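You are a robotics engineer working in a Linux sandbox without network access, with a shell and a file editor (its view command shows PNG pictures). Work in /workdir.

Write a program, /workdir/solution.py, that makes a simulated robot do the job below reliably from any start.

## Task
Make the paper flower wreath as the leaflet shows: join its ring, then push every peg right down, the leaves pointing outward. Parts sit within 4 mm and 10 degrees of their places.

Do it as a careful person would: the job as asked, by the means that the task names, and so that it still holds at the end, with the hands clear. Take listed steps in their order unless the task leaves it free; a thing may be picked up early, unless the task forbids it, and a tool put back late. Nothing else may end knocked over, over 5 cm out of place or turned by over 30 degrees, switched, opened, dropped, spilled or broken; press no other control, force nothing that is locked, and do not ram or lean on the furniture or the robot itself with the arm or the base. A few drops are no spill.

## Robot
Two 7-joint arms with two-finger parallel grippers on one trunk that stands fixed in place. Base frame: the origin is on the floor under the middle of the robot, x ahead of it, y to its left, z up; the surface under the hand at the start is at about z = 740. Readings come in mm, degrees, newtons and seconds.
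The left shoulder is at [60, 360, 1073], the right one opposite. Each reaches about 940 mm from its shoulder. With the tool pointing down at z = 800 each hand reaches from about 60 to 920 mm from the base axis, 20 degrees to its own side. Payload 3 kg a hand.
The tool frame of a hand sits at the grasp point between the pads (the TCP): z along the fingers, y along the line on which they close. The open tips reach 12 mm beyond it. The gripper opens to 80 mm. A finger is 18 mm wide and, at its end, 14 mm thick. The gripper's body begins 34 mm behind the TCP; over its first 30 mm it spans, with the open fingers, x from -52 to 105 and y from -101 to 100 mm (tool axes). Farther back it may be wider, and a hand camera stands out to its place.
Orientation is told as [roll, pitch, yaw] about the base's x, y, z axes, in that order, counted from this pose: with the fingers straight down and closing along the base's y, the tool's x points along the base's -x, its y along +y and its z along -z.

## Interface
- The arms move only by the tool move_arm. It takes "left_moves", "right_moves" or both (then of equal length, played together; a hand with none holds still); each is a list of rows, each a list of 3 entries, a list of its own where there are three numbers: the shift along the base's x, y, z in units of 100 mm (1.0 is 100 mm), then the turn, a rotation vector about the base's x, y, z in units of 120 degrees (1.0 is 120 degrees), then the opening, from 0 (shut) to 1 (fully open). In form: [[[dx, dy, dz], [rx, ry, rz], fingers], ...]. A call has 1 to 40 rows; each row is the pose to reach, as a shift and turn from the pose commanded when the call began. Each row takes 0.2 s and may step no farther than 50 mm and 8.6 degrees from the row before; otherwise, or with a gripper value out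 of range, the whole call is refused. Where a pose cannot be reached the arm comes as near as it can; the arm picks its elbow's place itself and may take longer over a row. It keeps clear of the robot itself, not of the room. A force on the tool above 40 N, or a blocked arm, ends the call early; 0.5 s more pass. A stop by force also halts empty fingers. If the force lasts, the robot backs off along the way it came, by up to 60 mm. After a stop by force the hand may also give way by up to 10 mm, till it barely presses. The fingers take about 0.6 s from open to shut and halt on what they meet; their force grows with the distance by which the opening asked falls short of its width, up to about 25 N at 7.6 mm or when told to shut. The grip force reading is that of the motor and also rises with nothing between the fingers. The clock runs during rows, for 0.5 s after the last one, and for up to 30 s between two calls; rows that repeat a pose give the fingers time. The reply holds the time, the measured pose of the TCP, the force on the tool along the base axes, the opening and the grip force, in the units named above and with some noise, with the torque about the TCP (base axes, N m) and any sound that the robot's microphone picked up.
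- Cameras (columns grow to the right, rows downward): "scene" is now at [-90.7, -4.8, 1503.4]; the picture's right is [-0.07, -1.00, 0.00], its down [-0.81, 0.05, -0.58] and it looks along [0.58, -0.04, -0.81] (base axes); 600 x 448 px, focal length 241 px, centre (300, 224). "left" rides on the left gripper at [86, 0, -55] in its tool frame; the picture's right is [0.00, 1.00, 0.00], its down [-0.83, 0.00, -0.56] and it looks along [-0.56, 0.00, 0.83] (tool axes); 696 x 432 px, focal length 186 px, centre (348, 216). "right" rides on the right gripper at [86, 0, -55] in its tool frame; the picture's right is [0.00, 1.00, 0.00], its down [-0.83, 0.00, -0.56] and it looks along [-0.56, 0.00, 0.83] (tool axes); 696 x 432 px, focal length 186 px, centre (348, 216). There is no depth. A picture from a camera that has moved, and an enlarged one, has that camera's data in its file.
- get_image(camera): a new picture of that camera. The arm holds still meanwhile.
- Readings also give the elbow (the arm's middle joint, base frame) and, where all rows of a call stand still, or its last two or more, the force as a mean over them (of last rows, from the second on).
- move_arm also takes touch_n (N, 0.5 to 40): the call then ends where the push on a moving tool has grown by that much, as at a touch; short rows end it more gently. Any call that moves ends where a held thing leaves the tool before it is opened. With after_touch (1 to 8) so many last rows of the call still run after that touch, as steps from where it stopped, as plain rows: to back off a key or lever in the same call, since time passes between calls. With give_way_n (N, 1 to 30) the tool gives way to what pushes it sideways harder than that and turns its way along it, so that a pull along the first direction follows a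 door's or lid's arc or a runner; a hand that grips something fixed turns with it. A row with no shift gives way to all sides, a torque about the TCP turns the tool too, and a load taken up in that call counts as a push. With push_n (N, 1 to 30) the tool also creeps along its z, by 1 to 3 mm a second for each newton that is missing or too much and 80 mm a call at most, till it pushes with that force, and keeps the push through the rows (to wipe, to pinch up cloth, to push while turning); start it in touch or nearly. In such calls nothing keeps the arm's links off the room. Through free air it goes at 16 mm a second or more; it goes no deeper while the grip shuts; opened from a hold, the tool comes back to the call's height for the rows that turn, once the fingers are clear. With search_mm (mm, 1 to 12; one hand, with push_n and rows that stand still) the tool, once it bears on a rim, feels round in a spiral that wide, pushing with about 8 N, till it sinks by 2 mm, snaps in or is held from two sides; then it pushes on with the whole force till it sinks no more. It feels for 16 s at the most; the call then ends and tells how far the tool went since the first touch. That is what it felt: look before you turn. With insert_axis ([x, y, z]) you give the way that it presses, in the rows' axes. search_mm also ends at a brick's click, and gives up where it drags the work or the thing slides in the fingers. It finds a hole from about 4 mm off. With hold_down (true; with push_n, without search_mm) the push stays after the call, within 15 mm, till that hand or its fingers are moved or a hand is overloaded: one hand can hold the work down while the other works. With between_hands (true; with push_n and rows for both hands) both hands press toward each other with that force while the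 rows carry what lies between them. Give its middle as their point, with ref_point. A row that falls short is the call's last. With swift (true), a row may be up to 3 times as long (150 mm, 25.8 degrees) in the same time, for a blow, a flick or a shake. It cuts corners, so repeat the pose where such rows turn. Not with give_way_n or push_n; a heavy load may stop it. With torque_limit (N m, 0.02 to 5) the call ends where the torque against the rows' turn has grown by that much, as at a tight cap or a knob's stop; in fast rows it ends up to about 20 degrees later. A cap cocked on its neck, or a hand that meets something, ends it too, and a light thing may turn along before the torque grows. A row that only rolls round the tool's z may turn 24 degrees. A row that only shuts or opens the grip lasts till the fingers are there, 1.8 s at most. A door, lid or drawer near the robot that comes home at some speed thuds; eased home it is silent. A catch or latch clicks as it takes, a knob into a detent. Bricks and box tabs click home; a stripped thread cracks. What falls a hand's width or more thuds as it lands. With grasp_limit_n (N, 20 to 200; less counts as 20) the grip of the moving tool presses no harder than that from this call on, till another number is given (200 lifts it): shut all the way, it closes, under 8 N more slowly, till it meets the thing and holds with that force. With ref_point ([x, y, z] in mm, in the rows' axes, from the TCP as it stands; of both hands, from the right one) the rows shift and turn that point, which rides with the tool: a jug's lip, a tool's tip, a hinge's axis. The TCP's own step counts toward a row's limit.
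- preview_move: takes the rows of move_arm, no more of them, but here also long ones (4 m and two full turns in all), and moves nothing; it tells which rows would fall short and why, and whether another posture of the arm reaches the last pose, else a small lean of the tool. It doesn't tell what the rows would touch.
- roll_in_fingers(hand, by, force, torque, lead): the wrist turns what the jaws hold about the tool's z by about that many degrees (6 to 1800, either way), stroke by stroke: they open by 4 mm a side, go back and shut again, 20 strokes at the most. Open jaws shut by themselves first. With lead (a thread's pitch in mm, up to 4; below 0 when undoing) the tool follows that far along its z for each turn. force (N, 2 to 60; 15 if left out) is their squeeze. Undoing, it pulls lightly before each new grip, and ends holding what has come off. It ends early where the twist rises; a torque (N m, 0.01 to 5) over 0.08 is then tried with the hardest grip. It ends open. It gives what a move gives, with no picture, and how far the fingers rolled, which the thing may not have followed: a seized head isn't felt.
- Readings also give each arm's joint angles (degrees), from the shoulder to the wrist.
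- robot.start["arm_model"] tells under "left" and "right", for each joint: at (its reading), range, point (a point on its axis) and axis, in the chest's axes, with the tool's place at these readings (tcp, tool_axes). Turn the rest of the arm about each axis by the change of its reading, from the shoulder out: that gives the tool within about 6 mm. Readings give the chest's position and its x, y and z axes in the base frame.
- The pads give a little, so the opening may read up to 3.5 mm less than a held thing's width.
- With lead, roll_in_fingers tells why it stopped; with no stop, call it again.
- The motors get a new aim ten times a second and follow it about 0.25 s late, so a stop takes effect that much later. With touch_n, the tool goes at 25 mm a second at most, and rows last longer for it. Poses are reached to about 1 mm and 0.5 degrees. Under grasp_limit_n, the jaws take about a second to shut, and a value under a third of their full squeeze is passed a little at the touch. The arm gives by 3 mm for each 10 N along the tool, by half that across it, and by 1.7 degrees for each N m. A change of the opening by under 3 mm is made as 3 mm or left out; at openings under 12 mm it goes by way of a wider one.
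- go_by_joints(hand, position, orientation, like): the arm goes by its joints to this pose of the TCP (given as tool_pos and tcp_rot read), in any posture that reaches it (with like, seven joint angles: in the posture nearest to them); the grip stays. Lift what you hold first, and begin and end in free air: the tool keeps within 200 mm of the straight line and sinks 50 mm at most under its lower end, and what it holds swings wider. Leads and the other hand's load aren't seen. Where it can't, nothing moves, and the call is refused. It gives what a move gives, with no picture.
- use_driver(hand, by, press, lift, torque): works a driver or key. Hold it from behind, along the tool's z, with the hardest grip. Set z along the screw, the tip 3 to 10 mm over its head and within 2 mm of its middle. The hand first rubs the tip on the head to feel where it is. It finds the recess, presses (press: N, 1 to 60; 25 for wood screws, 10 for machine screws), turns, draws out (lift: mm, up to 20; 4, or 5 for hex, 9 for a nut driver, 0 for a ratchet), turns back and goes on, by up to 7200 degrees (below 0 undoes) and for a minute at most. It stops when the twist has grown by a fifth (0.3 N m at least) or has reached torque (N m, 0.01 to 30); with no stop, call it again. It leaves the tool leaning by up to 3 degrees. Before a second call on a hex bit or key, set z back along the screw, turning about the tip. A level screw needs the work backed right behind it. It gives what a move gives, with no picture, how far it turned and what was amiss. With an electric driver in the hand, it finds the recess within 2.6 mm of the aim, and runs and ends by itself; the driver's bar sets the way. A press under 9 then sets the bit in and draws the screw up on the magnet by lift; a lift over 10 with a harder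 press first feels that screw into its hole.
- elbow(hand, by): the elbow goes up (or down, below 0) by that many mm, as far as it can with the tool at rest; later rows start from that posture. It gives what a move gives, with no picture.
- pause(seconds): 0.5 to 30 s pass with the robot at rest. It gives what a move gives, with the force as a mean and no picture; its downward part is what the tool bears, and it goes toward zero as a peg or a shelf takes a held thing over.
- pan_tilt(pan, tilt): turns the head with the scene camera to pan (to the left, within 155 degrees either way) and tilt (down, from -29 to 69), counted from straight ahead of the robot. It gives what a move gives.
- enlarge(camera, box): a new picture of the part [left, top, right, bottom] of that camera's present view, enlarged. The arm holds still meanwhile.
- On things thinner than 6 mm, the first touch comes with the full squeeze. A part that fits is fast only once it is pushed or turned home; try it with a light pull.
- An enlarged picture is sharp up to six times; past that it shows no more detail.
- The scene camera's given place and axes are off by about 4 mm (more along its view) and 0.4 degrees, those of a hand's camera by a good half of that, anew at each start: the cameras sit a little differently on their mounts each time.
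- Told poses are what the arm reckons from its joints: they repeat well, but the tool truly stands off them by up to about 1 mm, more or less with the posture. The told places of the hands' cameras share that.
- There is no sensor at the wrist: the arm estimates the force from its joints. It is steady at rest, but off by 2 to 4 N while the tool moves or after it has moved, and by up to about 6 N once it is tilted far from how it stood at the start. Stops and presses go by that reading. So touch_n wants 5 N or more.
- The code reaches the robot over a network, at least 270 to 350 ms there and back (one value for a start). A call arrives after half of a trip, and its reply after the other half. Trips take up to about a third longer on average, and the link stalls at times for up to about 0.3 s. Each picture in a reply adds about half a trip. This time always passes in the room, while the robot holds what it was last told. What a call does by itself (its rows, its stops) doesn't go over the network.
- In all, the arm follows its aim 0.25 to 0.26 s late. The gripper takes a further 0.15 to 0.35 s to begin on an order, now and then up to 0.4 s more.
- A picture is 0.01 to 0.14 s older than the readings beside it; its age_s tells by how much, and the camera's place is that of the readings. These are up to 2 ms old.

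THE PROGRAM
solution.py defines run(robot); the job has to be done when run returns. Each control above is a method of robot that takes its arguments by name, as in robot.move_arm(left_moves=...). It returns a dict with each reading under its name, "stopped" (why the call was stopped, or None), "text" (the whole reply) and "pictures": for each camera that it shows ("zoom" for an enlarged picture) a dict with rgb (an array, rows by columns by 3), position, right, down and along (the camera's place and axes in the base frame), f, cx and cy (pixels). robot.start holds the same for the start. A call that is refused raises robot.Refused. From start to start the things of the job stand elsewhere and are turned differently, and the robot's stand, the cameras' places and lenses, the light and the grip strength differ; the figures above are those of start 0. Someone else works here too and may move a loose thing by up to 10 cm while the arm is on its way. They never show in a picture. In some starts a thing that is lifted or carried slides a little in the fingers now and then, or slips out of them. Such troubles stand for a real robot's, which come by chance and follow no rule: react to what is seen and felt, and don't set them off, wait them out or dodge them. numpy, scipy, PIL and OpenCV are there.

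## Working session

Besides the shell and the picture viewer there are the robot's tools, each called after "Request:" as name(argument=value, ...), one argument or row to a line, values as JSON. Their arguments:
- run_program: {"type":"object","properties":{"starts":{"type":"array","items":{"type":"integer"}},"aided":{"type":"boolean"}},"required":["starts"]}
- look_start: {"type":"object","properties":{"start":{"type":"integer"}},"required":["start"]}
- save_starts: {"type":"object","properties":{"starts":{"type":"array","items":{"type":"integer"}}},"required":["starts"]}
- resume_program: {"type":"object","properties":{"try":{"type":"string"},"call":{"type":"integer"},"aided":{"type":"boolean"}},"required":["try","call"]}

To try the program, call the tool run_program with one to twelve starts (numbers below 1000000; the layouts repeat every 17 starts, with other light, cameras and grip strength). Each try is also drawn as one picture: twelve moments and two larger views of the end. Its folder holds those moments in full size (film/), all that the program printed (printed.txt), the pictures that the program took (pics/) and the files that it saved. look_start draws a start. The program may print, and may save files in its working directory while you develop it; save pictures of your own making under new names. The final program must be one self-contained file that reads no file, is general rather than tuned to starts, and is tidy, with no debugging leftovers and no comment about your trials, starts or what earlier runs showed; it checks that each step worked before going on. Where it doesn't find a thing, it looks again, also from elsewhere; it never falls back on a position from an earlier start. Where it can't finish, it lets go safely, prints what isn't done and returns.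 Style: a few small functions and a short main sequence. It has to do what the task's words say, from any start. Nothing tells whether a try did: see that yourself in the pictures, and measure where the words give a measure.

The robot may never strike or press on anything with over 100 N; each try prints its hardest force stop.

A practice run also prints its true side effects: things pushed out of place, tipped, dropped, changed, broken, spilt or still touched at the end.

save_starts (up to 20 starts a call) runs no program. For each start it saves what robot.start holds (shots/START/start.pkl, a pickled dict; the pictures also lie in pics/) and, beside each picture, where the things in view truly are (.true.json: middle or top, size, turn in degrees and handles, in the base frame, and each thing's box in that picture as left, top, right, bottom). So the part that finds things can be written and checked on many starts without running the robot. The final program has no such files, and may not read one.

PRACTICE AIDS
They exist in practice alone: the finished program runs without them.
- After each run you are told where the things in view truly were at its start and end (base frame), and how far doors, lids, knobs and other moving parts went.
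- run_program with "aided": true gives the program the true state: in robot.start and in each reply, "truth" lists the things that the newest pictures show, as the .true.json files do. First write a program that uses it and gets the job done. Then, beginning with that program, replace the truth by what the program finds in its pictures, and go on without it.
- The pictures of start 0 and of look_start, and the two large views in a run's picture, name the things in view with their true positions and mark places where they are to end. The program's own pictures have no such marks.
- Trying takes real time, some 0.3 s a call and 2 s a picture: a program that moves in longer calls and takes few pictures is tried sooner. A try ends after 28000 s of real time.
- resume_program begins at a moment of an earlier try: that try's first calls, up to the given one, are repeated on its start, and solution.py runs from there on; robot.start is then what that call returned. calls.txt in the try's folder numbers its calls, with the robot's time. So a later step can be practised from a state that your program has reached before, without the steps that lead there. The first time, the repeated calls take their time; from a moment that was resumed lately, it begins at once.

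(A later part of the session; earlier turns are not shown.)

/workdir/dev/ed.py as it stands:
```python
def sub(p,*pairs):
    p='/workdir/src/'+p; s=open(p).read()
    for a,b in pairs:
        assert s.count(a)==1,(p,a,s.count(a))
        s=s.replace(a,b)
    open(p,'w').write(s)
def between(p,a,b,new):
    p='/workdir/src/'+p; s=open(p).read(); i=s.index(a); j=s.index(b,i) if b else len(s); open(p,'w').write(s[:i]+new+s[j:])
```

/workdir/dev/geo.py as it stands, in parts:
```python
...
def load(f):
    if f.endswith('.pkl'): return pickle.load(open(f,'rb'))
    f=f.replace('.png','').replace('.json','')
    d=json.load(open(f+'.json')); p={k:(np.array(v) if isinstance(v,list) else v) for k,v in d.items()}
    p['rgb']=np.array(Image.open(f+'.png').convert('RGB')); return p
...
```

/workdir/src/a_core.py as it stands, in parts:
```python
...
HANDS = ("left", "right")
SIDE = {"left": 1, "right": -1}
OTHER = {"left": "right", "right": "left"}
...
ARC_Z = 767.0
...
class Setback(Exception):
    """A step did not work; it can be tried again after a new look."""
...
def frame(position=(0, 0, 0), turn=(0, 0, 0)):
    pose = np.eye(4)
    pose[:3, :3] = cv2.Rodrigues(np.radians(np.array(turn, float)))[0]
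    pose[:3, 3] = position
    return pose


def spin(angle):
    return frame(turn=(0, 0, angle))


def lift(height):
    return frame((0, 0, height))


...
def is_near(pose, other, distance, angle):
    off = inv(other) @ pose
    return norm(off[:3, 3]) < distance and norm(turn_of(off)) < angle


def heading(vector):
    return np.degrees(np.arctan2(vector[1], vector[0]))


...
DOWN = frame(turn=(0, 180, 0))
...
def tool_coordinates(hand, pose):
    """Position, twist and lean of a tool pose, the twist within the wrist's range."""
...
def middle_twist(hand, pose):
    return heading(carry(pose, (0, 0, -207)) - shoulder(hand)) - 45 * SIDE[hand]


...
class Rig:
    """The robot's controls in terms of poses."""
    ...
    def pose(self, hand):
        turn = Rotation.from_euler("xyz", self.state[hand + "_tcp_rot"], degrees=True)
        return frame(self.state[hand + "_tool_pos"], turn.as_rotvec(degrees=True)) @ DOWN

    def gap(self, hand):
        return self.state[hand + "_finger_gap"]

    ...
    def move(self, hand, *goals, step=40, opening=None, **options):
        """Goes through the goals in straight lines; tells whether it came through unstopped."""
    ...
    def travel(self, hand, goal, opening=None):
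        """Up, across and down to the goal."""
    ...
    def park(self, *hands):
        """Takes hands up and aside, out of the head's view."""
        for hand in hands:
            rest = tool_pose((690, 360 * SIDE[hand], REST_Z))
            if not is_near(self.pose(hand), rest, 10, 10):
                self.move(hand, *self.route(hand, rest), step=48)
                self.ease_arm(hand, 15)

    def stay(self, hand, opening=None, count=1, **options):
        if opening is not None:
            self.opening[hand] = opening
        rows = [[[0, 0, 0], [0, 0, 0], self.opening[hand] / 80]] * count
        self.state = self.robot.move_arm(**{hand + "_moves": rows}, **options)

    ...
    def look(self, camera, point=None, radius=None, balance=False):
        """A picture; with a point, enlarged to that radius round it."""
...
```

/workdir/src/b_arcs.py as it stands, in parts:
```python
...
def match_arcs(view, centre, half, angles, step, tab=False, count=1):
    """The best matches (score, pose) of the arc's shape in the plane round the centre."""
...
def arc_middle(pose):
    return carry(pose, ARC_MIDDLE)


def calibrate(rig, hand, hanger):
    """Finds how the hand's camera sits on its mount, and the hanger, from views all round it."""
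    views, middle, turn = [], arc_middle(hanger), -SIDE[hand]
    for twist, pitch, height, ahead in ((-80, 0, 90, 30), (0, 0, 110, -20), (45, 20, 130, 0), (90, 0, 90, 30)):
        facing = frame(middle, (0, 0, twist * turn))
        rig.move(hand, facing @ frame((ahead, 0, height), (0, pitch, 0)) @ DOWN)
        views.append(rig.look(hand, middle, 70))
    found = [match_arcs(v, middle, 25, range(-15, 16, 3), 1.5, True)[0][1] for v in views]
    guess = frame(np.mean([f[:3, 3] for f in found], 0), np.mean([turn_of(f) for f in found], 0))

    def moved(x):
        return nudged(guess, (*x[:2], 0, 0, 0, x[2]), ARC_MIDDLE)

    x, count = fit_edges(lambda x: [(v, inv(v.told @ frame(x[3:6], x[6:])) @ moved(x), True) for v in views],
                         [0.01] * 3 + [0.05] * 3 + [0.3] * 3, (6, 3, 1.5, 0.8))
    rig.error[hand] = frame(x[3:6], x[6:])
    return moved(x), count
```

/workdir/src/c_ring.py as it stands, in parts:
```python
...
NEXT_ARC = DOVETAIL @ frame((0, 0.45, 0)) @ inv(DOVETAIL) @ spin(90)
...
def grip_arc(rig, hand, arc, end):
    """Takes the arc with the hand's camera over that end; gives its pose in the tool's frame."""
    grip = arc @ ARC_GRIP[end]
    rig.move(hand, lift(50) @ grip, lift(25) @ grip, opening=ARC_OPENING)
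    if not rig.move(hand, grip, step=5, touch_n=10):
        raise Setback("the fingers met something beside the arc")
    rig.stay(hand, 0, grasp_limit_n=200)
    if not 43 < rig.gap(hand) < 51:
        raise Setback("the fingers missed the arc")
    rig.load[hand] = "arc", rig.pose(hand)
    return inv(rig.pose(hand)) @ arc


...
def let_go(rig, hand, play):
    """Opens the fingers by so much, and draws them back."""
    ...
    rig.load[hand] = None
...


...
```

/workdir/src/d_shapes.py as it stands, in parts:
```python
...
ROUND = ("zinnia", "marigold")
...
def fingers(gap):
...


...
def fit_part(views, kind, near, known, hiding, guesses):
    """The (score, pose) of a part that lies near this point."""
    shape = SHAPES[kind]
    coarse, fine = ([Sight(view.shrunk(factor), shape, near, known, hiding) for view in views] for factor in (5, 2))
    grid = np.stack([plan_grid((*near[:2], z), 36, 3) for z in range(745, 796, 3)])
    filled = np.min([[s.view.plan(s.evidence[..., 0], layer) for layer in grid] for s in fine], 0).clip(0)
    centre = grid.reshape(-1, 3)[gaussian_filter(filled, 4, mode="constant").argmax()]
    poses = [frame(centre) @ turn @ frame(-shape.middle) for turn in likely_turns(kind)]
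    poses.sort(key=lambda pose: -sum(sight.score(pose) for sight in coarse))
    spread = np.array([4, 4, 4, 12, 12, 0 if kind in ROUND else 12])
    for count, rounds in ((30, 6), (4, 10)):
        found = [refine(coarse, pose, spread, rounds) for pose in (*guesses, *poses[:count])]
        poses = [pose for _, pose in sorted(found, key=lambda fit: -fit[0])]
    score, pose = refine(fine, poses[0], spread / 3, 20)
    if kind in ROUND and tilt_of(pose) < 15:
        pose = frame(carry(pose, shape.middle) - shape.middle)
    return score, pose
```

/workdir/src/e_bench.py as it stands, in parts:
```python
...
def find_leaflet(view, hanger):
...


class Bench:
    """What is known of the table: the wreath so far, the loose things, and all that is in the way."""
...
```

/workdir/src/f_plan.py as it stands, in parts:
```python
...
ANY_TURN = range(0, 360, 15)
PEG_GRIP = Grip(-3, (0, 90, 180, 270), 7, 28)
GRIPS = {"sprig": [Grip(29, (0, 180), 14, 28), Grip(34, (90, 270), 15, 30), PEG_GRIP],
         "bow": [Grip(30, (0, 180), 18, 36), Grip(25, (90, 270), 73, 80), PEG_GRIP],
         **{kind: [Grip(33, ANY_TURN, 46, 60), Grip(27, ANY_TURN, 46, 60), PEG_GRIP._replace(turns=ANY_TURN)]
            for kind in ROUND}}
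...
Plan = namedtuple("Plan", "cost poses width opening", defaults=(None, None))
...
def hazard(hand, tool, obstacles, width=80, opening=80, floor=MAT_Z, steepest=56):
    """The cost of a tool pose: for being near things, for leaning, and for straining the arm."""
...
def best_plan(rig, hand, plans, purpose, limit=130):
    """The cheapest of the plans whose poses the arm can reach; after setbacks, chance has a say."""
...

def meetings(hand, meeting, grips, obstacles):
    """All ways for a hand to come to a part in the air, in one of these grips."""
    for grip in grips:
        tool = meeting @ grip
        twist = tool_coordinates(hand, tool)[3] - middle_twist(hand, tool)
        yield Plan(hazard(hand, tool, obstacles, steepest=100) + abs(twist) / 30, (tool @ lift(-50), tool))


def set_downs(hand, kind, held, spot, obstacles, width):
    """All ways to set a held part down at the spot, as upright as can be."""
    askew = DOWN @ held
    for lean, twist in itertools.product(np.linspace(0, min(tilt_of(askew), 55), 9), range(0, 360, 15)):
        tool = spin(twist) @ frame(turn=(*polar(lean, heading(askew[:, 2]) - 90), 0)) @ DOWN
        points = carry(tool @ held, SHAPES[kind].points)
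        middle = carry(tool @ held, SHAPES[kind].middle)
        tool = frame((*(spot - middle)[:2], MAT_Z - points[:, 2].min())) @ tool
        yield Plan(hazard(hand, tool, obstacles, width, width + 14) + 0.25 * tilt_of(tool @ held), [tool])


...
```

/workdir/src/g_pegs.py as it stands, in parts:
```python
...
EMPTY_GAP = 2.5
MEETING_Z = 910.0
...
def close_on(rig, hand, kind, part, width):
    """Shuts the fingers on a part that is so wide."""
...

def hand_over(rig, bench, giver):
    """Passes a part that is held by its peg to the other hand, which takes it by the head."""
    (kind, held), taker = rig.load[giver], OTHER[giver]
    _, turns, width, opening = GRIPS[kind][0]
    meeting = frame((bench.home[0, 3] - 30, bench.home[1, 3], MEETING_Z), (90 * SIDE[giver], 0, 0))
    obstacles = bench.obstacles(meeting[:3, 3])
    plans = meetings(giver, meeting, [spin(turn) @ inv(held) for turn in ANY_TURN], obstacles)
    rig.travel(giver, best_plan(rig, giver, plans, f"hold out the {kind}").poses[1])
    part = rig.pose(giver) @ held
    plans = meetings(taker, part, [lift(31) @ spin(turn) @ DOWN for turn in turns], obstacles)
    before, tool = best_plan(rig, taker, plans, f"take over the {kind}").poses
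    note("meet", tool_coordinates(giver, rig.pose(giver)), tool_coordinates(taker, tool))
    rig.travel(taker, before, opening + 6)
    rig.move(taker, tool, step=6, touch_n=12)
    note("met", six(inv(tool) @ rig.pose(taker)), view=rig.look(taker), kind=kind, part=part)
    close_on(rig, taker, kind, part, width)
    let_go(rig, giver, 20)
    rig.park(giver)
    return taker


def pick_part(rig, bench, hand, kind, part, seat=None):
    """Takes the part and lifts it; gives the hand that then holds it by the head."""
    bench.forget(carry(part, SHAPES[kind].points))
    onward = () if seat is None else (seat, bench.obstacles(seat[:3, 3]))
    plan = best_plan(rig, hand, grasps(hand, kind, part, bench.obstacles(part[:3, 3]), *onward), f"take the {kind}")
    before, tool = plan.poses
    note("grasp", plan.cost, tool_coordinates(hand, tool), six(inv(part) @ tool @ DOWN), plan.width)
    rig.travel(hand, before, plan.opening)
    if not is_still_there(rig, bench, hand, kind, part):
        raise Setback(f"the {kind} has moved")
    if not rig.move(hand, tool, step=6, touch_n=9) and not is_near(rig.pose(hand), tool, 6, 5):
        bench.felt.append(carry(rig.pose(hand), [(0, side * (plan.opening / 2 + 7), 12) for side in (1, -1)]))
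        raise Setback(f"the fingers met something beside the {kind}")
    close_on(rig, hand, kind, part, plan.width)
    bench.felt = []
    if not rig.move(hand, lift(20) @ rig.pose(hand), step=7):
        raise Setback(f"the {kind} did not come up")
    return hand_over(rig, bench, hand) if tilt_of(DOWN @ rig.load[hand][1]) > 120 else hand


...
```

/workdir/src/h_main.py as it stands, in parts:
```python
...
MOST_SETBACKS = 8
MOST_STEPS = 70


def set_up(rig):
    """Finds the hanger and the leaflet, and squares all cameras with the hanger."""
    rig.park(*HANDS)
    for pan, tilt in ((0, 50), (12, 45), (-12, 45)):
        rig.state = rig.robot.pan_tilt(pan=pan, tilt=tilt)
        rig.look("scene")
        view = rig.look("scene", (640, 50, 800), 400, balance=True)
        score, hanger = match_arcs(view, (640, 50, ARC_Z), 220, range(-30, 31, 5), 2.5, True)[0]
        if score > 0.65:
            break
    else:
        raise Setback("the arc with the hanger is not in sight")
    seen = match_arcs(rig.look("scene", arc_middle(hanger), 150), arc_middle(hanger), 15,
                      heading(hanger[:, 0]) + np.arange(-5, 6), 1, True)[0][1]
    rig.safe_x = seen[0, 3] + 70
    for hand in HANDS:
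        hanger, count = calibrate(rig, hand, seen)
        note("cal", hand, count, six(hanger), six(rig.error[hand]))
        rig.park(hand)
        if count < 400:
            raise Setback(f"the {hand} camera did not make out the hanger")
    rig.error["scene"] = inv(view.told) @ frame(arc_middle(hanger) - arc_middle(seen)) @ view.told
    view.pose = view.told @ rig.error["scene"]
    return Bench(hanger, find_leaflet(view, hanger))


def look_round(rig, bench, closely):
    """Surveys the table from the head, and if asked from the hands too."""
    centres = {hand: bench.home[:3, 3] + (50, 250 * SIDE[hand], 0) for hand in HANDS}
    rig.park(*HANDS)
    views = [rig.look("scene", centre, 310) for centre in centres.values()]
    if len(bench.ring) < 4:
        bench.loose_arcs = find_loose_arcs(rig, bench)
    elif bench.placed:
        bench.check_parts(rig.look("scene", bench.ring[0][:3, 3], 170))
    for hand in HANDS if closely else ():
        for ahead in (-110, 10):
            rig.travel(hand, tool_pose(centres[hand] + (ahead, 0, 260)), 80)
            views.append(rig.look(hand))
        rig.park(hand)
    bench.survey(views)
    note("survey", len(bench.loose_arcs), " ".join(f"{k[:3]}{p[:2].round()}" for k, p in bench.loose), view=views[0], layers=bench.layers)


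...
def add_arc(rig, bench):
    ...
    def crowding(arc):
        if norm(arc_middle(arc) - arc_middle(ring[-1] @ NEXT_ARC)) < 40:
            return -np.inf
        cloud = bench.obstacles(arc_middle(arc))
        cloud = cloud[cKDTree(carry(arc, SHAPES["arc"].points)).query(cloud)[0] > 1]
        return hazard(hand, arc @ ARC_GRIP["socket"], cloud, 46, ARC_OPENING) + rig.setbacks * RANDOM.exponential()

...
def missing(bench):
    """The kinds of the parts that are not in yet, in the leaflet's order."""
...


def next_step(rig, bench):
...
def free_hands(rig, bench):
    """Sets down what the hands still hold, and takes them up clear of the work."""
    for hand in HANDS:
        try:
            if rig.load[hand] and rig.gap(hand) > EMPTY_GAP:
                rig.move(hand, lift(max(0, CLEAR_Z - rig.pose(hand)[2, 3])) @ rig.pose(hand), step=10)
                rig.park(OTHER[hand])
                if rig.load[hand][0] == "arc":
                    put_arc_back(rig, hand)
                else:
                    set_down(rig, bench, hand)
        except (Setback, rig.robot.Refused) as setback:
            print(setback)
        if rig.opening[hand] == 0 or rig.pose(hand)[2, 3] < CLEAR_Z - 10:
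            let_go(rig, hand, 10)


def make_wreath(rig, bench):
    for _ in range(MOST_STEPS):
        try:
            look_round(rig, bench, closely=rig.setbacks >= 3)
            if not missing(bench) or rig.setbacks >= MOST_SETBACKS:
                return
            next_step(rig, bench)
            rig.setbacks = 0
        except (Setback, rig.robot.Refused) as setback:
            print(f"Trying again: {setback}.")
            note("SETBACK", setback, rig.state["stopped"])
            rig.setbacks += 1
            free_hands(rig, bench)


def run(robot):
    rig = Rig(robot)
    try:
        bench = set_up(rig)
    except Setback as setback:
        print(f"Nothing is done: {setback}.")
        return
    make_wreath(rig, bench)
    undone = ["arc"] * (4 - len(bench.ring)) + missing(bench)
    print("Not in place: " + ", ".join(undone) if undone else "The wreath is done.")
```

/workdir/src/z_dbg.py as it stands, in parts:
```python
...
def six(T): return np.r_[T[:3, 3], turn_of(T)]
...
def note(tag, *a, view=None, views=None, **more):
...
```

View /workdir/runs/023_start5/film.png

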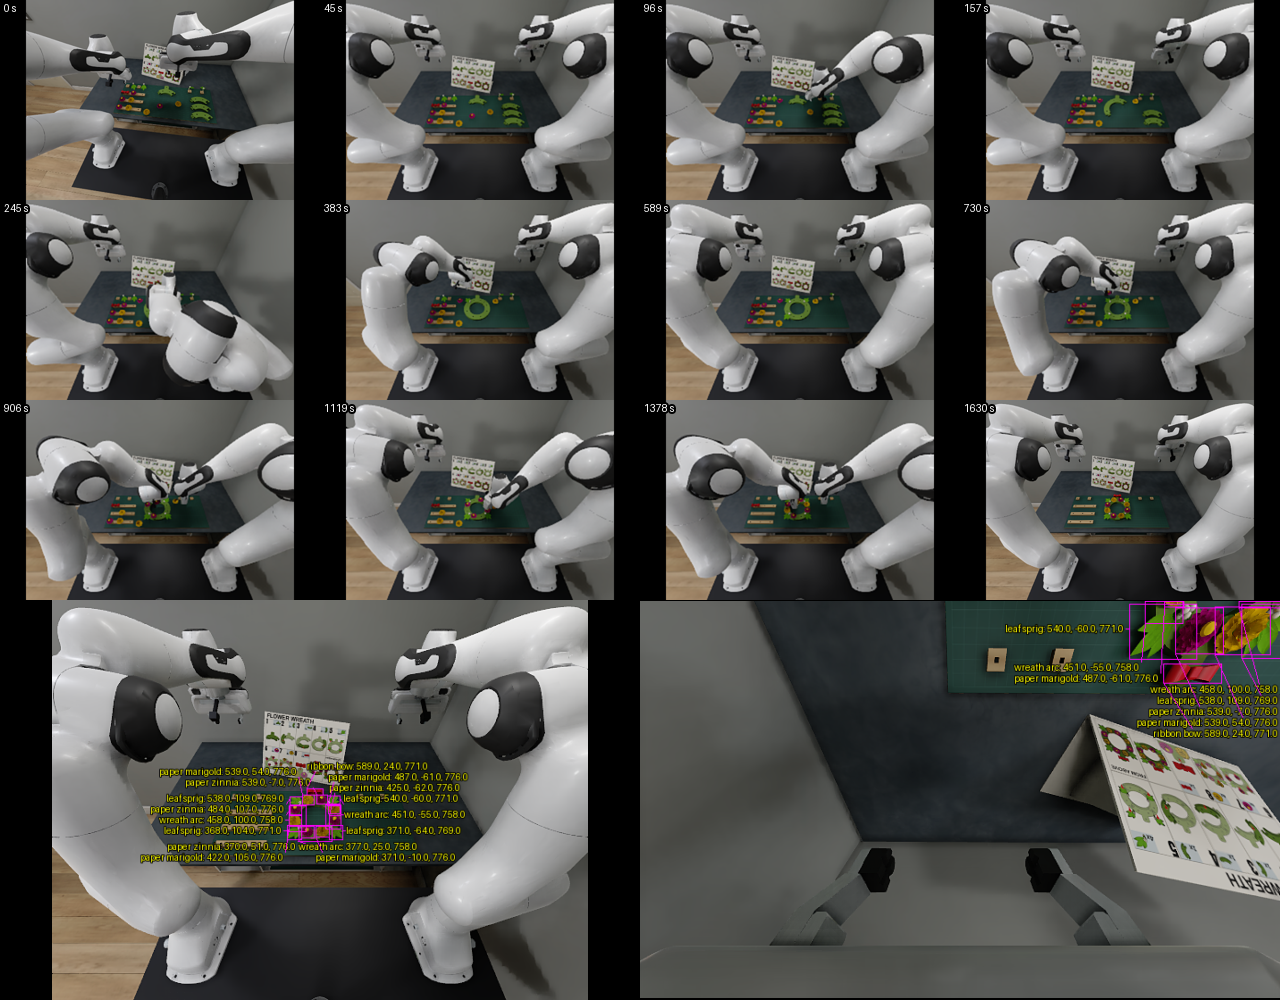

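```bash
cd /workdir; python3 - <<'E'
import json
T=json.load(open('shots/0/pics/000_scene.true.json'))
T=T if isinstance(T,list) else T.get('things',T)
for t in T: print(str(t)[:170])
E
```

```text
{'name': 'wreath arc', 'centre': [325.0, -320.0, 758.0], 'size': [166.0, 70.0, 18.0], 'yaw': -90.0, 'tilt': 0, 'foot_top_z': [749.0, 767.0], 'box': [357, 238, 404, 257]}
{'name': 'wreath arc', 'centre': [400.0, -320.0, 758.0], 'size': [166.0, 70.0, 18.0], 'yaw': -90.0, 'tilt': 0, 'foot_top_z': [749.0, 767.0], 'box': [352, 221, 397, 239]}
{'name': 'wreath arc', 'centre': [475.0, -320.0, 758.0], 'size': [166.0, 70.0, 18.0], 'yaw': -90.0, 'tilt': 0, 'foot_top_z': [749.0, 767.0], 'box': [349, 206, 391, 222]}
{'name': 'leaf sprig', 'centre': [571.0, 356.0, 764.0], 'size': [74.0, 49.0, 33.0], 'yaw': 101.0, 'tilt': 5, 'foot_top_z': [745.0, 784.0], 'box': [189, 198, 208, 209]}
{'name': 'leaf sprig', 'centre': [660.0, 307.0, 749.0], 'size': [74.0, 49.0, 33.0], 'yaw': 176.0, 'tilt': 15, 'foot_top_z': [724.0, 774.0], 'box': [209, 180, 220, 196]}
{'name': 'leaf sprig', 'centre': [621.0, -183.0, 754.0], 'size': [74.0, 49.0, 33.0], 'yaw': -25.0, 'tilt': 23, 'foot_top_z': [725.0, 783.0], 'box': [325, 187, 336, 196]}
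{'name': 'leaf sprig', 'centre': [580.0, -438.0, 754.0], 'size': [74.0, 49.0, 33.0], 'yaw': -175.0, 'tilt': 28, 'foot_top_z': [719.0, 789.0], 'box': [387, 184, 397, 202]}
{'name': 'paper zinnia', 'centre': [325.0, 340.0, 772.0], 'size': [48.0, 48.0, 44.0], 'yaw': -90.0, 'tilt': 0, 'foot_top_z': [750.0, 794.0], 'box': [182, 250, 197, 263]}
{'name': 'paper marigold', 'centre': [325.0, 262.0, 772.0], 'size': [48.0, 48.0, 44.0], 'yaw': -90.0, 'tilt': 0, 'foot_top_z': [750.0, 794.0], 'box': [205, 247, 220, 262]
{'name': 'paper zinnia', 'centre': [403.0, 340.0, 772.0], 'size': [48.0, 48.0, 44.0], 'yaw': -90.0, 'tilt': 0, 'foot_top_z': [750.0, 794.0], 'box': [187, 231, 201, 243]}
{'name': 'paper marigold', 'centre': [325.0, 184.0, 772.0], 'size': [48.0, 48.0, 44.0], 'yaw': -90.0, 'tilt': 0, 'foot_top_z': [750.0, 794.0], 'box': [228, 246, 243, 260]
{'name': 'paper zinnia', 'centre': [403.0, 184.0, 772.0], 'size': [48.0, 48.0, 44.0], 'yaw': -90.0, 'tilt': 0, 'foot_top_z': [750.0, 794.0], 'box': [231, 228, 245, 241]}
{'name': 'paper marigold', 'centre': [403.0, 262.0, 772.0], 'size': [48.0, 48.0, 44.0], 'yaw': -90.0, 'tilt': 0, 'foot_top_z': [750.0, 794.0], 'box': [208, 229, 223, 242]
{'name': 'paper zinnia', 'centre': [481.0, 262.0, 772.0], 'size': [48.0, 48.0, 44.0], 'yaw': -90.0, 'tilt': 0, 'foot_top_z': [750.0, 794.0], 'box': [212, 213, 225, 224]}
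{'name': 'paper marigold', 'centre': [300.0, 71.0, 771.0], 'size': [48.0, 48.0, 44.0], 'yaw': -49.0, 'tilt': 0, 'foot_top_z': [749.0, 793.0], 'box': [261, 251, 276, 265]}
{'name': 'ribbon bow', 'centre': [487.0, 381.0, 766.0], 'size': [73.0, 26.0, 33.0], 'yaw': -107.0, 'tilt': 0, 'foot_top_z': [749.0, 782.0], 'box': [177, 214, 198, 224]}
```

View /workdir/start0/pics/000_scene.png

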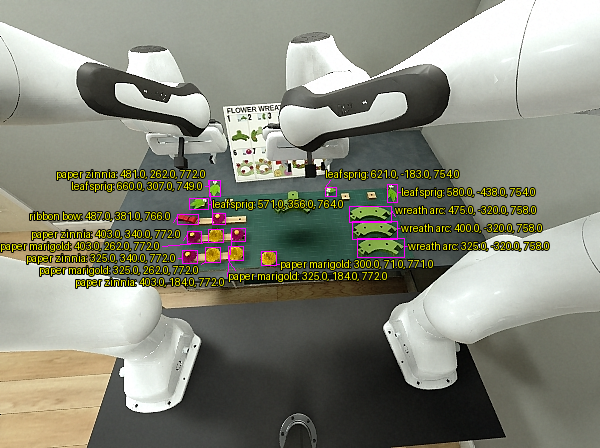

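```bash
cd /workdir; cat dev/ed.py
python3 - <<'E'
exec(open('dev/ed.py').read())
sub('d_shapes.py',("((30, 6), (4, 10))","((150, 2), (25, 5), (4, 10))"))
sub('c_ring.py',("rig.move(hand, grip, step=5, touch_n=10)","rig.move(hand, grip, step=3, touch_n=10)"))
sub('b_arcs.py',("found = [match_arcs(v, middle, 25, range(-15, 16, 3), 1.5, True)[0][1] for v in views]",
 "angles = heading(hanger[:, 0]) + np.arange(-15, 16, 3)\n    found = [match_arcs(v, middle, 25, angles, 1.5, True)[0][1] for v in views]"))
between('f_plan.py','def meetings(','def set_downs(','''def meetings(hand, meeting, grips, obstacles, slope):
    """All ways for a hand to come to a part in the air in one of these grips, by choice closing at this slope."""
    for grip in grips:
        tool = meeting @ grip
        twist = tool_coordinates(hand, tool)[3] - middle_twist(hand, tool)
        askew = np.degrees(np.arctan2(abs(tool[2, 1]), norm(tool[:2, 1]))) - slope
        cost = hazard(hand, tool, obstacles, steepest=100) + abs(twist) / 30 + abs(askew)
        yield Plan(cost, (tool @ lift(-50), tool))


''')
between('g_pegs.py','def hand_over(','def pick_part(','''def hand_over(rig, bench, giver):
    """Passes a part that is held by its peg to the other hand, which takes it by the head.

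    A flower doesn't bear the squeeze of both hands: for a moment it lies loosely between their four fingers.
    """
    (kind, held), taker = rig.load[giver], OTHER[giver]
    height, turns, width, opening = GRIPS[kind][0]
    meeting = frame((bench.home[0, 3] - 30, bench.home[1, 3], MEETING_Z), (90 * SIDE[giver], 0, 0))
    obstacles = bench.obstacles(meeting[:3, 3])
    plans = meetings(giver, meeting, [spin(turn) @ inv(held) for turn in ANY_TURN], obstacles, 0)
    rig.travel(giver, best_plan(rig, giver, plans, f"hold out the {kind}").poses[1])
    part = rig.pose(giver) @ held
    plans = meetings(taker, part, [lift(height + 2) @ spin(turn) @ DOWN for turn in turns], obstacles, 90)
    before, tool = best_plan(rig, taker, plans, f"take over the {kind}").poses
    note("meet", tool_coordinates(giver, rig.pose(giver)), tool_coordinates(taker, tool))
    rig.travel(taker, before, opening + 6)
    if not rig.move(taker, tool, step=3, touch_n=12) and not is_near(rig.pose(taker), tool, 5, 5):
        rig.move(taker, before, step=10)
        raise Setback(f"the other hand did not get round the {kind}")
    note("met", six(inv(tool) @ rig.pose(taker)), view=rig.look(taker), kind=kind, part=part)
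    if kind in ROUND:
        rig.stay(taker, width + 4)
        rig.stay(giver, PEG_GRIP.width + 5)
    close_on(rig, taker, kind, part, width)
    let_go(rig, giver, 20)
    rig.park(giver)
    return taker


''')
sub('g_pegs.py',("rig.move(hand, tool, step=6, touch_n=9)","rig.move(hand, tool, step=3, touch_n=9)"))
between('h_main.py','def set_up(','def look_round(','''def set_up(rig):
    """Finds the hanger and the leaflet, and squares all cameras with the hanger."""
    rig.park(*HANDS)
    pan, tilt = HEAD_POSES[rig.setbacks % len(HEAD_POSES)]
    rig.state = rig.robot.pan_tilt(pan=pan, tilt=tilt)
    rig.error = {camera: np.eye(4) for camera in rig.error}
    rig.look("scene")
    view = rig.look("scene", (640, 50, 800), 400, balance=True)
    score, hanger = match_arcs(view, (640, 50, ARC_Z), 220, range(-60, 61, 5), 2.5, True)[0]
    if score < 0.65:
        raise Setback("the arc with the hanger is not in sight")
    seen = match_arcs(rig.look("scene", arc_middle(hanger), 150), arc_middle(hanger), 15,
                      heading(hanger[:, 0]) + np.arange(-5, 6), 1, True)[0][1]
    rig.safe_x = seen[0, 3] + 70
    for hand in HANDS:
        hanger, count = calibrate(rig, hand, seen)
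        note("cal", hand, count, six(hanger), six(rig.error[hand]))
        rig.park(hand)
        if count < 400:
            raise Setback(f"the {hand} camera did not make out the hanger")
    rig.error["scene"] = inv(view.told) @ frame(arc_middle(hanger) - arc_middle(seen)) @ view.told
    view.pose = view.told @ rig.error["scene"]
    return Bench(hanger, find_leaflet(view, hanger))


''')
sub('h_main.py',("MOST_STEPS = 70\n","MOST_STEPS = 70\nHEAD_POSES = (0, 50), (12, 45), (-12, 45)\n"),
('''        if norm(arc_middle(arc) - arc_middle(ring[-1] @ NEXT_ARC)) < 40:
            return -np.inf
''','''        way = norm(arc_middle(arc) - arc_middle(ring[-1] @ NEXT_ARC))
        if way < 150:
            return way - 150
'''),
('''        try:
            if rig.load[hand] and rig.gap(hand) > EMPTY_GAP:
''','''        try:
            if rig.load[hand]:
                rig.stay(hand, count=5)
            if rig.load[hand] and rig.gap(hand) > EMPTY_GAP:
'''))
s=open('src/h_main.py').read()
i=s.index('def make_wreath(')
s=s[:i]+'''def run(robot):
    rig, bench = Rig(robot), None
    for _ in range(MOST_STEPS):
        try:
            if bench is None or len(bench.ring) == 1 and rig.setbacks == 4:
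                bench = set_up(rig)
            look_round(rig, bench, closely=rig.setbacks >= 3)
            if not missing(bench) or rig.setbacks >= MOST_SETBACKS:
                break
            next_step(rig, bench)
            rig.setbacks = 0
        except (Setback, robot.Refused) as setback:
            print(f"Trying again: {setback}.")
            note("SETBACK", setback, rig.state["stopped"])
            rig.setbacks += 1
            free_hands(rig, bench)
            if rig.setbacks > MOST_SETBACKS:
                break
    undone = ["arc"] * (4 - len(bench.ring)) + missing(bench) if bench else ["any part"]
    print("Not in place: " + ", ".join(undone) if undone else "The wreath is done.")
'''
open('src/h_main.py','w').write(s)
E
./mk.sh exp4
```

```text
def sub(p,*pairs):
    p='/workdir/src/'+p; s=open(p).read()
    for a,b in pairs:
        assert s.count(a)==1,(p,a,s.count(a))
        s=s.replace(a,b)
    open(p,'w').write(s)
def between(p,a,b,new):
    p='/workdir/src/'+p; s=open(p).read(); i=s.index(a); j=s.index(b,i) if b else len(s); open(p,'w').write(s[:i]+new+s[j:])
1397 solution.py
```

Request:
run_program(
  starts=[3,20,37,54,71,88],
)

```text
start 3: the program ran to its end; ended at 184 s after 107 calls; force stops 0; side effects: none; picture: runs/024_start3/film.png
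truly, at the start (base frame, mm): wreath arc middle [375.0, -270.0, 758.0], turned -90.0 degrees; wreath arc middle [450.0, -270.0, 758.0], turned -90.0 degrees; wreath arc middle [525.0, -270.0, 758.0], turned -90.0 degrees; leaf sprig middle [693.0, 346.0, 749.0], turned 84.0 degrees; leaf sprig middle [672.0, 232.0, 753.0], turned 114.0 degrees; leaf sprig middle [619.0, -188.0, 764.0], turned -11.0 degrees; leaf sprig middle [654.0, -316.0, 761.0], turned 167.0 degrees; paper zinnia middle [377.0, 487.0, 762.0], turned -141.0 degrees; paper marigold middle [355.0, 322.0, 771.0], turned -54.0 degrees; paper zinnia middle [453.0, 390.0, 772.0], turned -90.0 degrees; paper marigold middle [417.0, 28.0, 771.0], turned -132.0 degrees; paper zinnia middle [392.0, 142.0, 771.0], turned 128.0 degrees; paper marigold middle [453.0, 312.0, 772.0], turned -90.0 degrees; paper zinnia middle [531.0, 312.0, 772.0], turned -90.0 degrees; paper marigold middle [531.0, 234.0, 772.0], turned -90.0 degrees; ribbon bow middle [375.0, 234.0, 768.0], turned -67.0 degrees
truly, at the end (base frame, mm): wreath arc middle [375.0, -270.0, 758.0], turned -90.0 degrees; wreath arc middle [450.0, -270.0, 758.0], turned -90.0 degrees; wreath arc middle [525.0, -270.0, 758.0], turned -90.0 degrees; leaf sprig middle [693.0, 346.0, 749.0], turned 84.0 degrees; leaf sprig middle [672.0, 232.0, 753.0], turned 114.0 degrees; leaf sprig middle [619.0, -188.0, 764.0], turned -11.0 degrees; leaf sprig middle [654.0, -316.0, 761.0], turned 167.0 degrees; paper zinnia middle [410.0, -136.0, 771.0], turned -165.0 degrees; paper marigold middle [355.0, 322.0, 771.0], turned -54.0 degrees; paper zinnia middle [453.0, 390.0, 772.0], turned -90.0 degrees; paper marigold middle [417.0, 28.0, 771.0], turned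 -132.0 degrees; paper zinnia middle [392.0, 142.0, 771.0], turned 128.0 degrees; paper marigold middle [453.0, 312.0, 772.0], turned -90.0 degrees; paper zinnia middle [531.0, 312.0, 772.0], turned -90.0 degrees; paper marigold middle [531.0, 234.0, 772.0], turned -90.0 degrees; ribbon bow middle [375.0, 234.0, 768.0], turned -68.0 degrees
 t 139.8 [474.7  -10.1  911.     0.4   89.8    0.47] F [2.5, -0.4, 0.1] gap 44.6

start 20: the program ran to its end; ended at 165 s after 89 calls; force stops 1, the hardest at 40 N; side effects: none; picture: runs/024_start20/film.png
truly, at the start (base frame, mm): wreath arc middle [376.0, -269.0, 758.0], turned -90.0 degrees; wreath arc middle [451.0, -269.0, 758.0], turned -90.0 degrees; wreath arc middle [526.0, -269.0, 758.0], turned -90.0 degrees; leaf sprig middle [693.0, 346.0, 749.0], turned 84.0 degrees; leaf sprig middle [672.0, 232.0, 753.0], turned 114.0 degrees; leaf sprig middle [619.0, -187.0, 764.0], turned -11.0 degrees; leaf sprig middle [654.0, -316.0, 761.0], turned 167.0 degrees; paper zinnia middle [377.0, 487.0, 762.0], turned -141.0 degrees; paper marigold middle [355.0, 322.0, 771.0], turned -54.0 degrees; paper zinnia middle [453.0, 390.0, 772.0], turned -90.0 degrees; paper marigold middle [417.0, 28.0, 771.0], turned -132.0 degrees; paper zinnia middle [392.0, 142.0, 771.0], turned 128.0 degrees; paper marigold middle [453.0, 312.0, 772.0], turned -90.0 degrees; paper zinnia middle [531.0, 312.0, 772.0], turned -90.0 degrees; paper marigold middle [531.0, 234.0, 772.0], turned -90.0 degrees; ribbon bow middle [375.0, 234.0, 768.0], turned -67.0 degrees
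truly, at the end (base frame, mm): wreath arc middle [376.0, -269.0, 758.0], turned -90.0 degrees; wreath arc middle [451.0, -269.0, 758.0], turned -90.0 degrees; wreath arc middle [526.0, -269.0, 758.0], turned -90.0 degrees; leaf sprig middle [693.0, 346.0, 749.0], turned 84.0 degrees; leaf sprig middle [672.0, 232.0, 753.0], turned 114.0 degrees; leaf sprig middle [619.0, -187.0, 764.0], turned -11.0 degrees; leaf sprig middle [654.0, -316.0, 761.0], turned 167.0 degrees; paper zinnia middle [416.0, -126.0, 766.0], turned 148.0 degrees; paper marigold middle [355.0, 322.0, 771.0], turned -54.0 degrees; paper zinnia middle [453.0, 390.0, 772.0], turned -90.0 degrees; paper marigold middle [417.0, 28.0, 771.0], turned -132.0 degrees; paper zinnia middle [392.0, 142.0, 771.0], turned 128.0 degrees; paper marigold middle [453.0, 312.0, 772.0], turned -90.0 degrees; paper zinnia middle [531.0, 312.0, 772.0], turned -90.0 degrees; paper marigold middle [531.0, 234.0, 772.0], turned -90.0 degrees; ribbon bow middle [375.0, 234.0, 768.0], turned -68.0 degrees
 t 115.7 [476.4   -9.3  909.    -0.4   90.1    0.31] F [-2.5, -2.4, 4.0] gap 41.9

start 37: the program ran to its end; ended at 153 s after 87 calls; force stops 0; side effects: none; picture: runs/024_start37/film.png
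truly, at the start (base frame, mm): wreath arc middle [376.0, -269.0, 758.0], turned -90.0 degrees; wreath arc middle [451.0, -269.0, 758.0], turned -90.0 degrees; wreath arc middle [526.0, -269.0, 758.0], turned -90.0 degrees; leaf sprig middle [693.0, 346.0, 749.0], turned 84.0 degrees; leaf sprig middle [672.0, 232.0, 753.0], turned 114.0 degrees; leaf sprig middle [619.0, -187.0, 764.0], turned -11.0 degrees; leaf sprig middle [654.0, -316.0, 761.0], turned 167.0 degrees; paper zinnia middle [377.0, 487.0, 762.0], turned -141.0 degrees; paper marigold middle [355.0, 322.0, 771.0], turned -54.0 degrees; paper zinnia middle [453.0, 390.0, 772.0], turned -90.0 degrees; paper marigold middle [417.0, 28.0, 771.0], turned -132.0 degrees; paper zinnia middle [392.0, 142.0, 771.0], turned 128.0 degrees; paper marigold middle [453.0, 312.0, 772.0], turned -90.0 degrees; paper zinnia middle [531.0, 312.0, 772.0], turned -90.0 degrees; paper marigold middle [531.0, 234.0, 772.0], turned -90.0 degrees; ribbon bow middle [375.0, 234.0, 768.0], turned -67.0 degrees
truly, at the end (base frame, mm): wreath arc middle [376.0, -269.0, 758.0], turned -90.0 degrees; wreath arc middle [451.0, -269.0, 758.0], turned -90.0 degrees; wreath arc middle [526.0, -269.0, 758.0], turned -90.0 degrees; leaf sprig middle [693.0, 346.0, 749.0], turned 84.0 degrees; leaf sprig middle [672.0, 232.0, 753.0], turned 114.0 degrees; leaf sprig middle [619.0, -187.0, 764.0], turned -11.0 degrees; leaf sprig middle [654.0, -316.0, 761.0], turned 167.0 degrees; paper zinnia middle [409.0, -137.0, 771.0], turned -135.0 degrees; paper marigold middle [355.0, 322.0, 771.0], turned -54.0 degrees; paper zinnia middle [453.0, 390.0, 772.0], turned -90.0 degrees; paper marigold middle [417.0, 28.0, 771.0], turned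 -132.0 degrees; paper zinnia middle [392.0, 142.0, 771.0], turned 128.0 degrees; paper marigold middle [453.0, 312.0, 772.0], turned -90.0 degrees; paper zinnia middle [531.0, 312.0, 772.0], turned -90.0 degrees; paper marigold middle [531.0, 234.0, 772.0], turned -90.0 degrees; ribbon bow middle [375.0, 234.0, 768.0], turned -68.0 degrees
 t 110.4 [476.5   -9.1  909.6    0.4   89.9    0.31] F [1.9, 0.7, 2.6] gap 44.3

start 54: the program crashed; ended at 102 s after 66 calls; force stops 0; side effects: none; picture: runs/024_start54/film.png
truly, at the start (base frame, mm): wreath arc middle [375.0, -270.0, 758.0], turned -90.0 degrees; wreath arc middle [450.0, -270.0, 758.0], turned -90.0 degrees; wreath arc middle [525.0, -270.0, 758.0], turned -90.0 degrees; leaf sprig middle [693.0, 346.0, 749.0], turned 84.0 degrees; leaf sprig middle [672.0, 232.0, 753.0], turned 114.0 degrees; leaf sprig middle [619.0, -188.0, 764.0], turned -11.0 degrees; leaf sprig middle [654.0, -316.0, 761.0], turned 167.0 degrees; paper zinnia middle [377.0, 487.0, 762.0], turned -141.0 degrees; paper marigold middle [355.0, 322.0, 771.0], turned -54.0 degrees; paper zinnia middle [453.0, 390.0, 772.0], turned -90.0 degrees; paper marigold middle [417.0, 28.0, 771.0], turned -132.0 degrees; paper zinnia middle [392.0, 142.0, 771.0], turned 128.0 degrees; paper marigold middle [453.0, 312.0, 772.0], turned -90.0 degrees; paper zinnia middle [531.0, 312.0, 772.0], turned -90.0 degrees; paper marigold middle [531.0, 234.0, 772.0], turned -90.0 degrees; ribbon bow middle [375.0, 234.0, 768.0], turned -67.0 degrees
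truly, at the end (base frame, mm): wreath arc middle [375.0, -270.0, 758.0], turned -90.0 degrees; wreath arc middle [450.0, -270.0, 758.0], turned -90.0 degrees; wreath arc middle [525.0, -270.0, 758.0], turned -90.0 degrees; leaf sprig middle [693.0, 346.0, 749.0], turned 84.0 degrees; leaf sprig middle [672.0, 232.0, 753.0], turned 114.0 degrees; leaf sprig middle [619.0, -188.0, 764.0], turned -11.0 degrees; leaf sprig middle [654.0, -316.0, 761.0], turned 167.0 degrees; paper zinnia middle [426.0, 512.0, 762.0], turned -139.0 degrees; paper marigold middle [355.0, 322.0, 771.0], turned -54.0 degrees; paper zinnia middle [453.0, 390.0, 772.0], turned -90.0 degrees; paper marigold middle [417.0, 28.0, 771.0], turned -132.0 degrees; paper zinnia middle [392.0, 142.0, 771.0], turned 128.0 degrees; paper marigold middle [453.0, 312.0, 772.0], turned -90.0 degrees; paper zinnia middle [531.0, 312.0, 772.0], turned -90.0 degrees; paper marigold middle [531.0, 234.0, 772.0], turned -90.0 degrees; ribbon bow middle [375.0, 234.0, 768.0], turned -67.0 degrees
Traceback (most recent call last):
  File "solution.py", line 1383, in run
    def run(robot): _run(Spy(robot))
                    ~~~~^^^^^^^^^^^^
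  File "solution.py", line 1392, in _run
    hand = pick_part(rig, bench, hand, kind, part)
  File "solution.py", line 1056, in pick_part
    raise Setback(f"the {kind} has moved")
<run_path>.Setback: the zinnia has moved

start 71: the program crashed; ended at 106 s after 62 calls; force stops 0; side effects: none; picture: runs/024_start71/film.png
truly, at the start (base frame, mm): wreath arc middle [376.0, -269.0, 758.0], turned -90.0 degrees; wreath arc middle [451.0, -269.0, 758.0], turned -90.0 degrees; wreath arc middle [526.0, -269.0, 758.0], turned -90.0 degrees; leaf sprig middle [693.0, 346.0, 749.0], turned 84.0 degrees; leaf sprig middle [672.0, 232.0, 753.0], turned 114.0 degrees; leaf sprig middle [619.0, -187.0, 764.0], turned -11.0 degrees; leaf sprig middle [654.0, -316.0, 761.0], turned 167.0 degrees; paper zinnia middle [377.0, 487.0, 762.0], turned -141.0 degrees; paper marigold middle [355.0, 322.0, 771.0], turned -54.0 degrees; paper zinnia middle [453.0, 390.0, 772.0], turned -90.0 degrees; paper marigold middle [417.0, 28.0, 771.0], turned -132.0 degrees; paper zinnia middle [392.0, 142.0, 771.0], turned 128.0 degrees; paper marigold middle [453.0, 312.0, 772.0], turned -90.0 degrees; paper zinnia middle [531.0, 312.0, 772.0], turned -90.0 degrees; paper marigold middle [531.0, 234.0, 772.0], turned -90.0 degrees; ribbon bow middle [375.0, 234.0, 768.0], turned -67.0 degrees
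truly, at the end (base frame, mm): wreath arc middle [376.0, -269.0, 758.0], turned -90.0 degrees; wreath arc middle [451.0, -269.0, 758.0], turned -90.0 degrees; wreath arc middle [526.0, -269.0, 758.0], turned -90.0 degrees; leaf sprig middle [693.0, 346.0, 749.0], turned 84.0 degrees; leaf sprig middle [672.0, 232.0, 753.0], turned 114.0 degrees; leaf sprig middle [619.0, -187.0, 764.0], turned -11.0 degrees; leaf sprig middle [654.0, -316.0, 761.0], turned 167.0 degrees; paper zinnia middle [405.0, -44.0, 766.0], turned 108.0 degrees; paper marigold middle [355.0, 322.0, 771.0], turned -54.0 degrees; paper zinnia middle [453.0, 390.0, 772.0], turned -90.0 degrees; paper marigold middle [417.0, 28.0, 771.0], turned -132.0 degrees; paper zinnia middle [392.0, 142.0, 771.0], turned 128.0 degrees; paper marigold middle [453.0, 312.0, 772.0], turned -90.0 degrees; paper zinnia middle [531.0, 312.0, 772.0], turned -90.0 degrees; paper marigold middle [531.0, 234.0, 772.0], turned -90.0 degrees; ribbon bow middle [375.0, 234.0, 768.0], turned -68.0 degrees
Traceback (most recent call last):
  File "solution.py", line 1383, in run
    def run(robot): _run(Spy(robot))
                    ~~~~^^^^^^^^^^^^
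  File "solution.py", line 1392, in _run
    hand = pick_part(rig, bench, hand, kind, part)
  File "solution.py", line 1064, in pick_part
    return hand_over(rig, bench, hand) if tilt_of(DOWN @ rig.load[hand][1]) > 120 else hand
           ~~~~~~~~~^^^^^^^^^^^^^^^^^^
  File "solution.py", line 1041, in hand_over
    close_on(rig, taker, kind, part, width)
    ~~~~~~~~^^^^^^^^^^^^^^^^^^^^^^^^^^^^^^^
  File "solution.py", line 1014, in close_on
    raise Setback(f"the fingers missed the {kind}")
<run_path>.Setback: the fingers missed the zinnia

start 88: the program ran to its end; ended at 166 s after 97 calls; force stops 0; side effects: none; picture: runs/024_start88/film.png
truly, at the start (base frame, mm): wreath arc middle [375.0, -270.0, 758.0], turned -90.0 degrees; wreath arc middle [450.0, -270.0, 758.0], turned -90.0 degrees; wreath arc middle [525.0, -270.0, 758.0], turned -90.0 degrees; leaf sprig middle [693.0, 346.0, 749.0], turned 84.0 degrees; leaf sprig middle [672.0, 232.0, 753.0], turned 114.0 degrees; leaf sprig middle [619.0, -188.0, 764.0], turned -11.0 degrees; leaf sprig middle [654.0, -316.0, 761.0], turned 167.0 degrees; paper zinnia middle [377.0, 487.0, 762.0], turned -141.0 degrees; paper marigold middle [355.0, 322.0, 771.0], turned -54.0 degrees; paper zinnia middle [453.0, 390.0, 772.0], turned -90.0 degrees; paper marigold middle [417.0, 28.0, 771.0], turned -132.0 degrees; paper zinnia middle [392.0, 142.0, 771.0], turned 128.0 degrees; paper marigold middle [453.0, 312.0, 772.0], turned -90.0 degrees; paper zinnia middle [531.0, 312.0, 772.0], turned -90.0 degrees; paper marigold middle [531.0, 234.0, 772.0], turned -90.0 degrees; ribbon bow middle [375.0, 234.0, 768.0], turned -67.0 degrees
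truly, at the end (base frame, mm): wreath arc middle [375.0, -270.0, 758.0], turned -90.0 degrees; wreath arc middle [450.0, -270.0, 758.0], turned -90.0 degrees; wreath arc middle [525.0, -270.0, 758.0], turned -90.0 degrees; leaf sprig middle [693.0, 346.0, 749.0], turned 84.0 degrees; leaf sprig middle [672.0, 232.0, 753.0], turned 114.0 degrees; leaf sprig middle [619.0, -188.0, 764.0], turned -11.0 degrees; leaf sprig middle [654.0, -316.0, 761.0], turned 167.0 degrees; paper zinnia middle [404.0, -137.0, 771.0], turned -165.0 degrees; paper marigold middle [355.0, 322.0, 771.0], turned -54.0 degrees; paper zinnia middle [453.0, 390.0, 772.0], turned -90.0 degrees; paper marigold middle [417.0, 28.0, 771.0], turned -132.0 degrees; paper zinnia middle [392.0, 142.0, 771.0], turned 128.0 degrees; paper marigold middle [453.0, 312.0, 772.0], turned -90.0 degrees; paper zinnia middle [531.0, 312.0, 772.0], turned -90.0 degrees; paper marigold middle [531.0, 234.0, 772.0], turned -90.0 degrees; ribbon bow middle [375.0, 234.0, 768.0], turned -68.0 degrees
 t 122.7 [475.9  -11.8  910.2   -0.1   89.8   -0.31] F [2.7, -1.6, -3.3] gap 44.5
```

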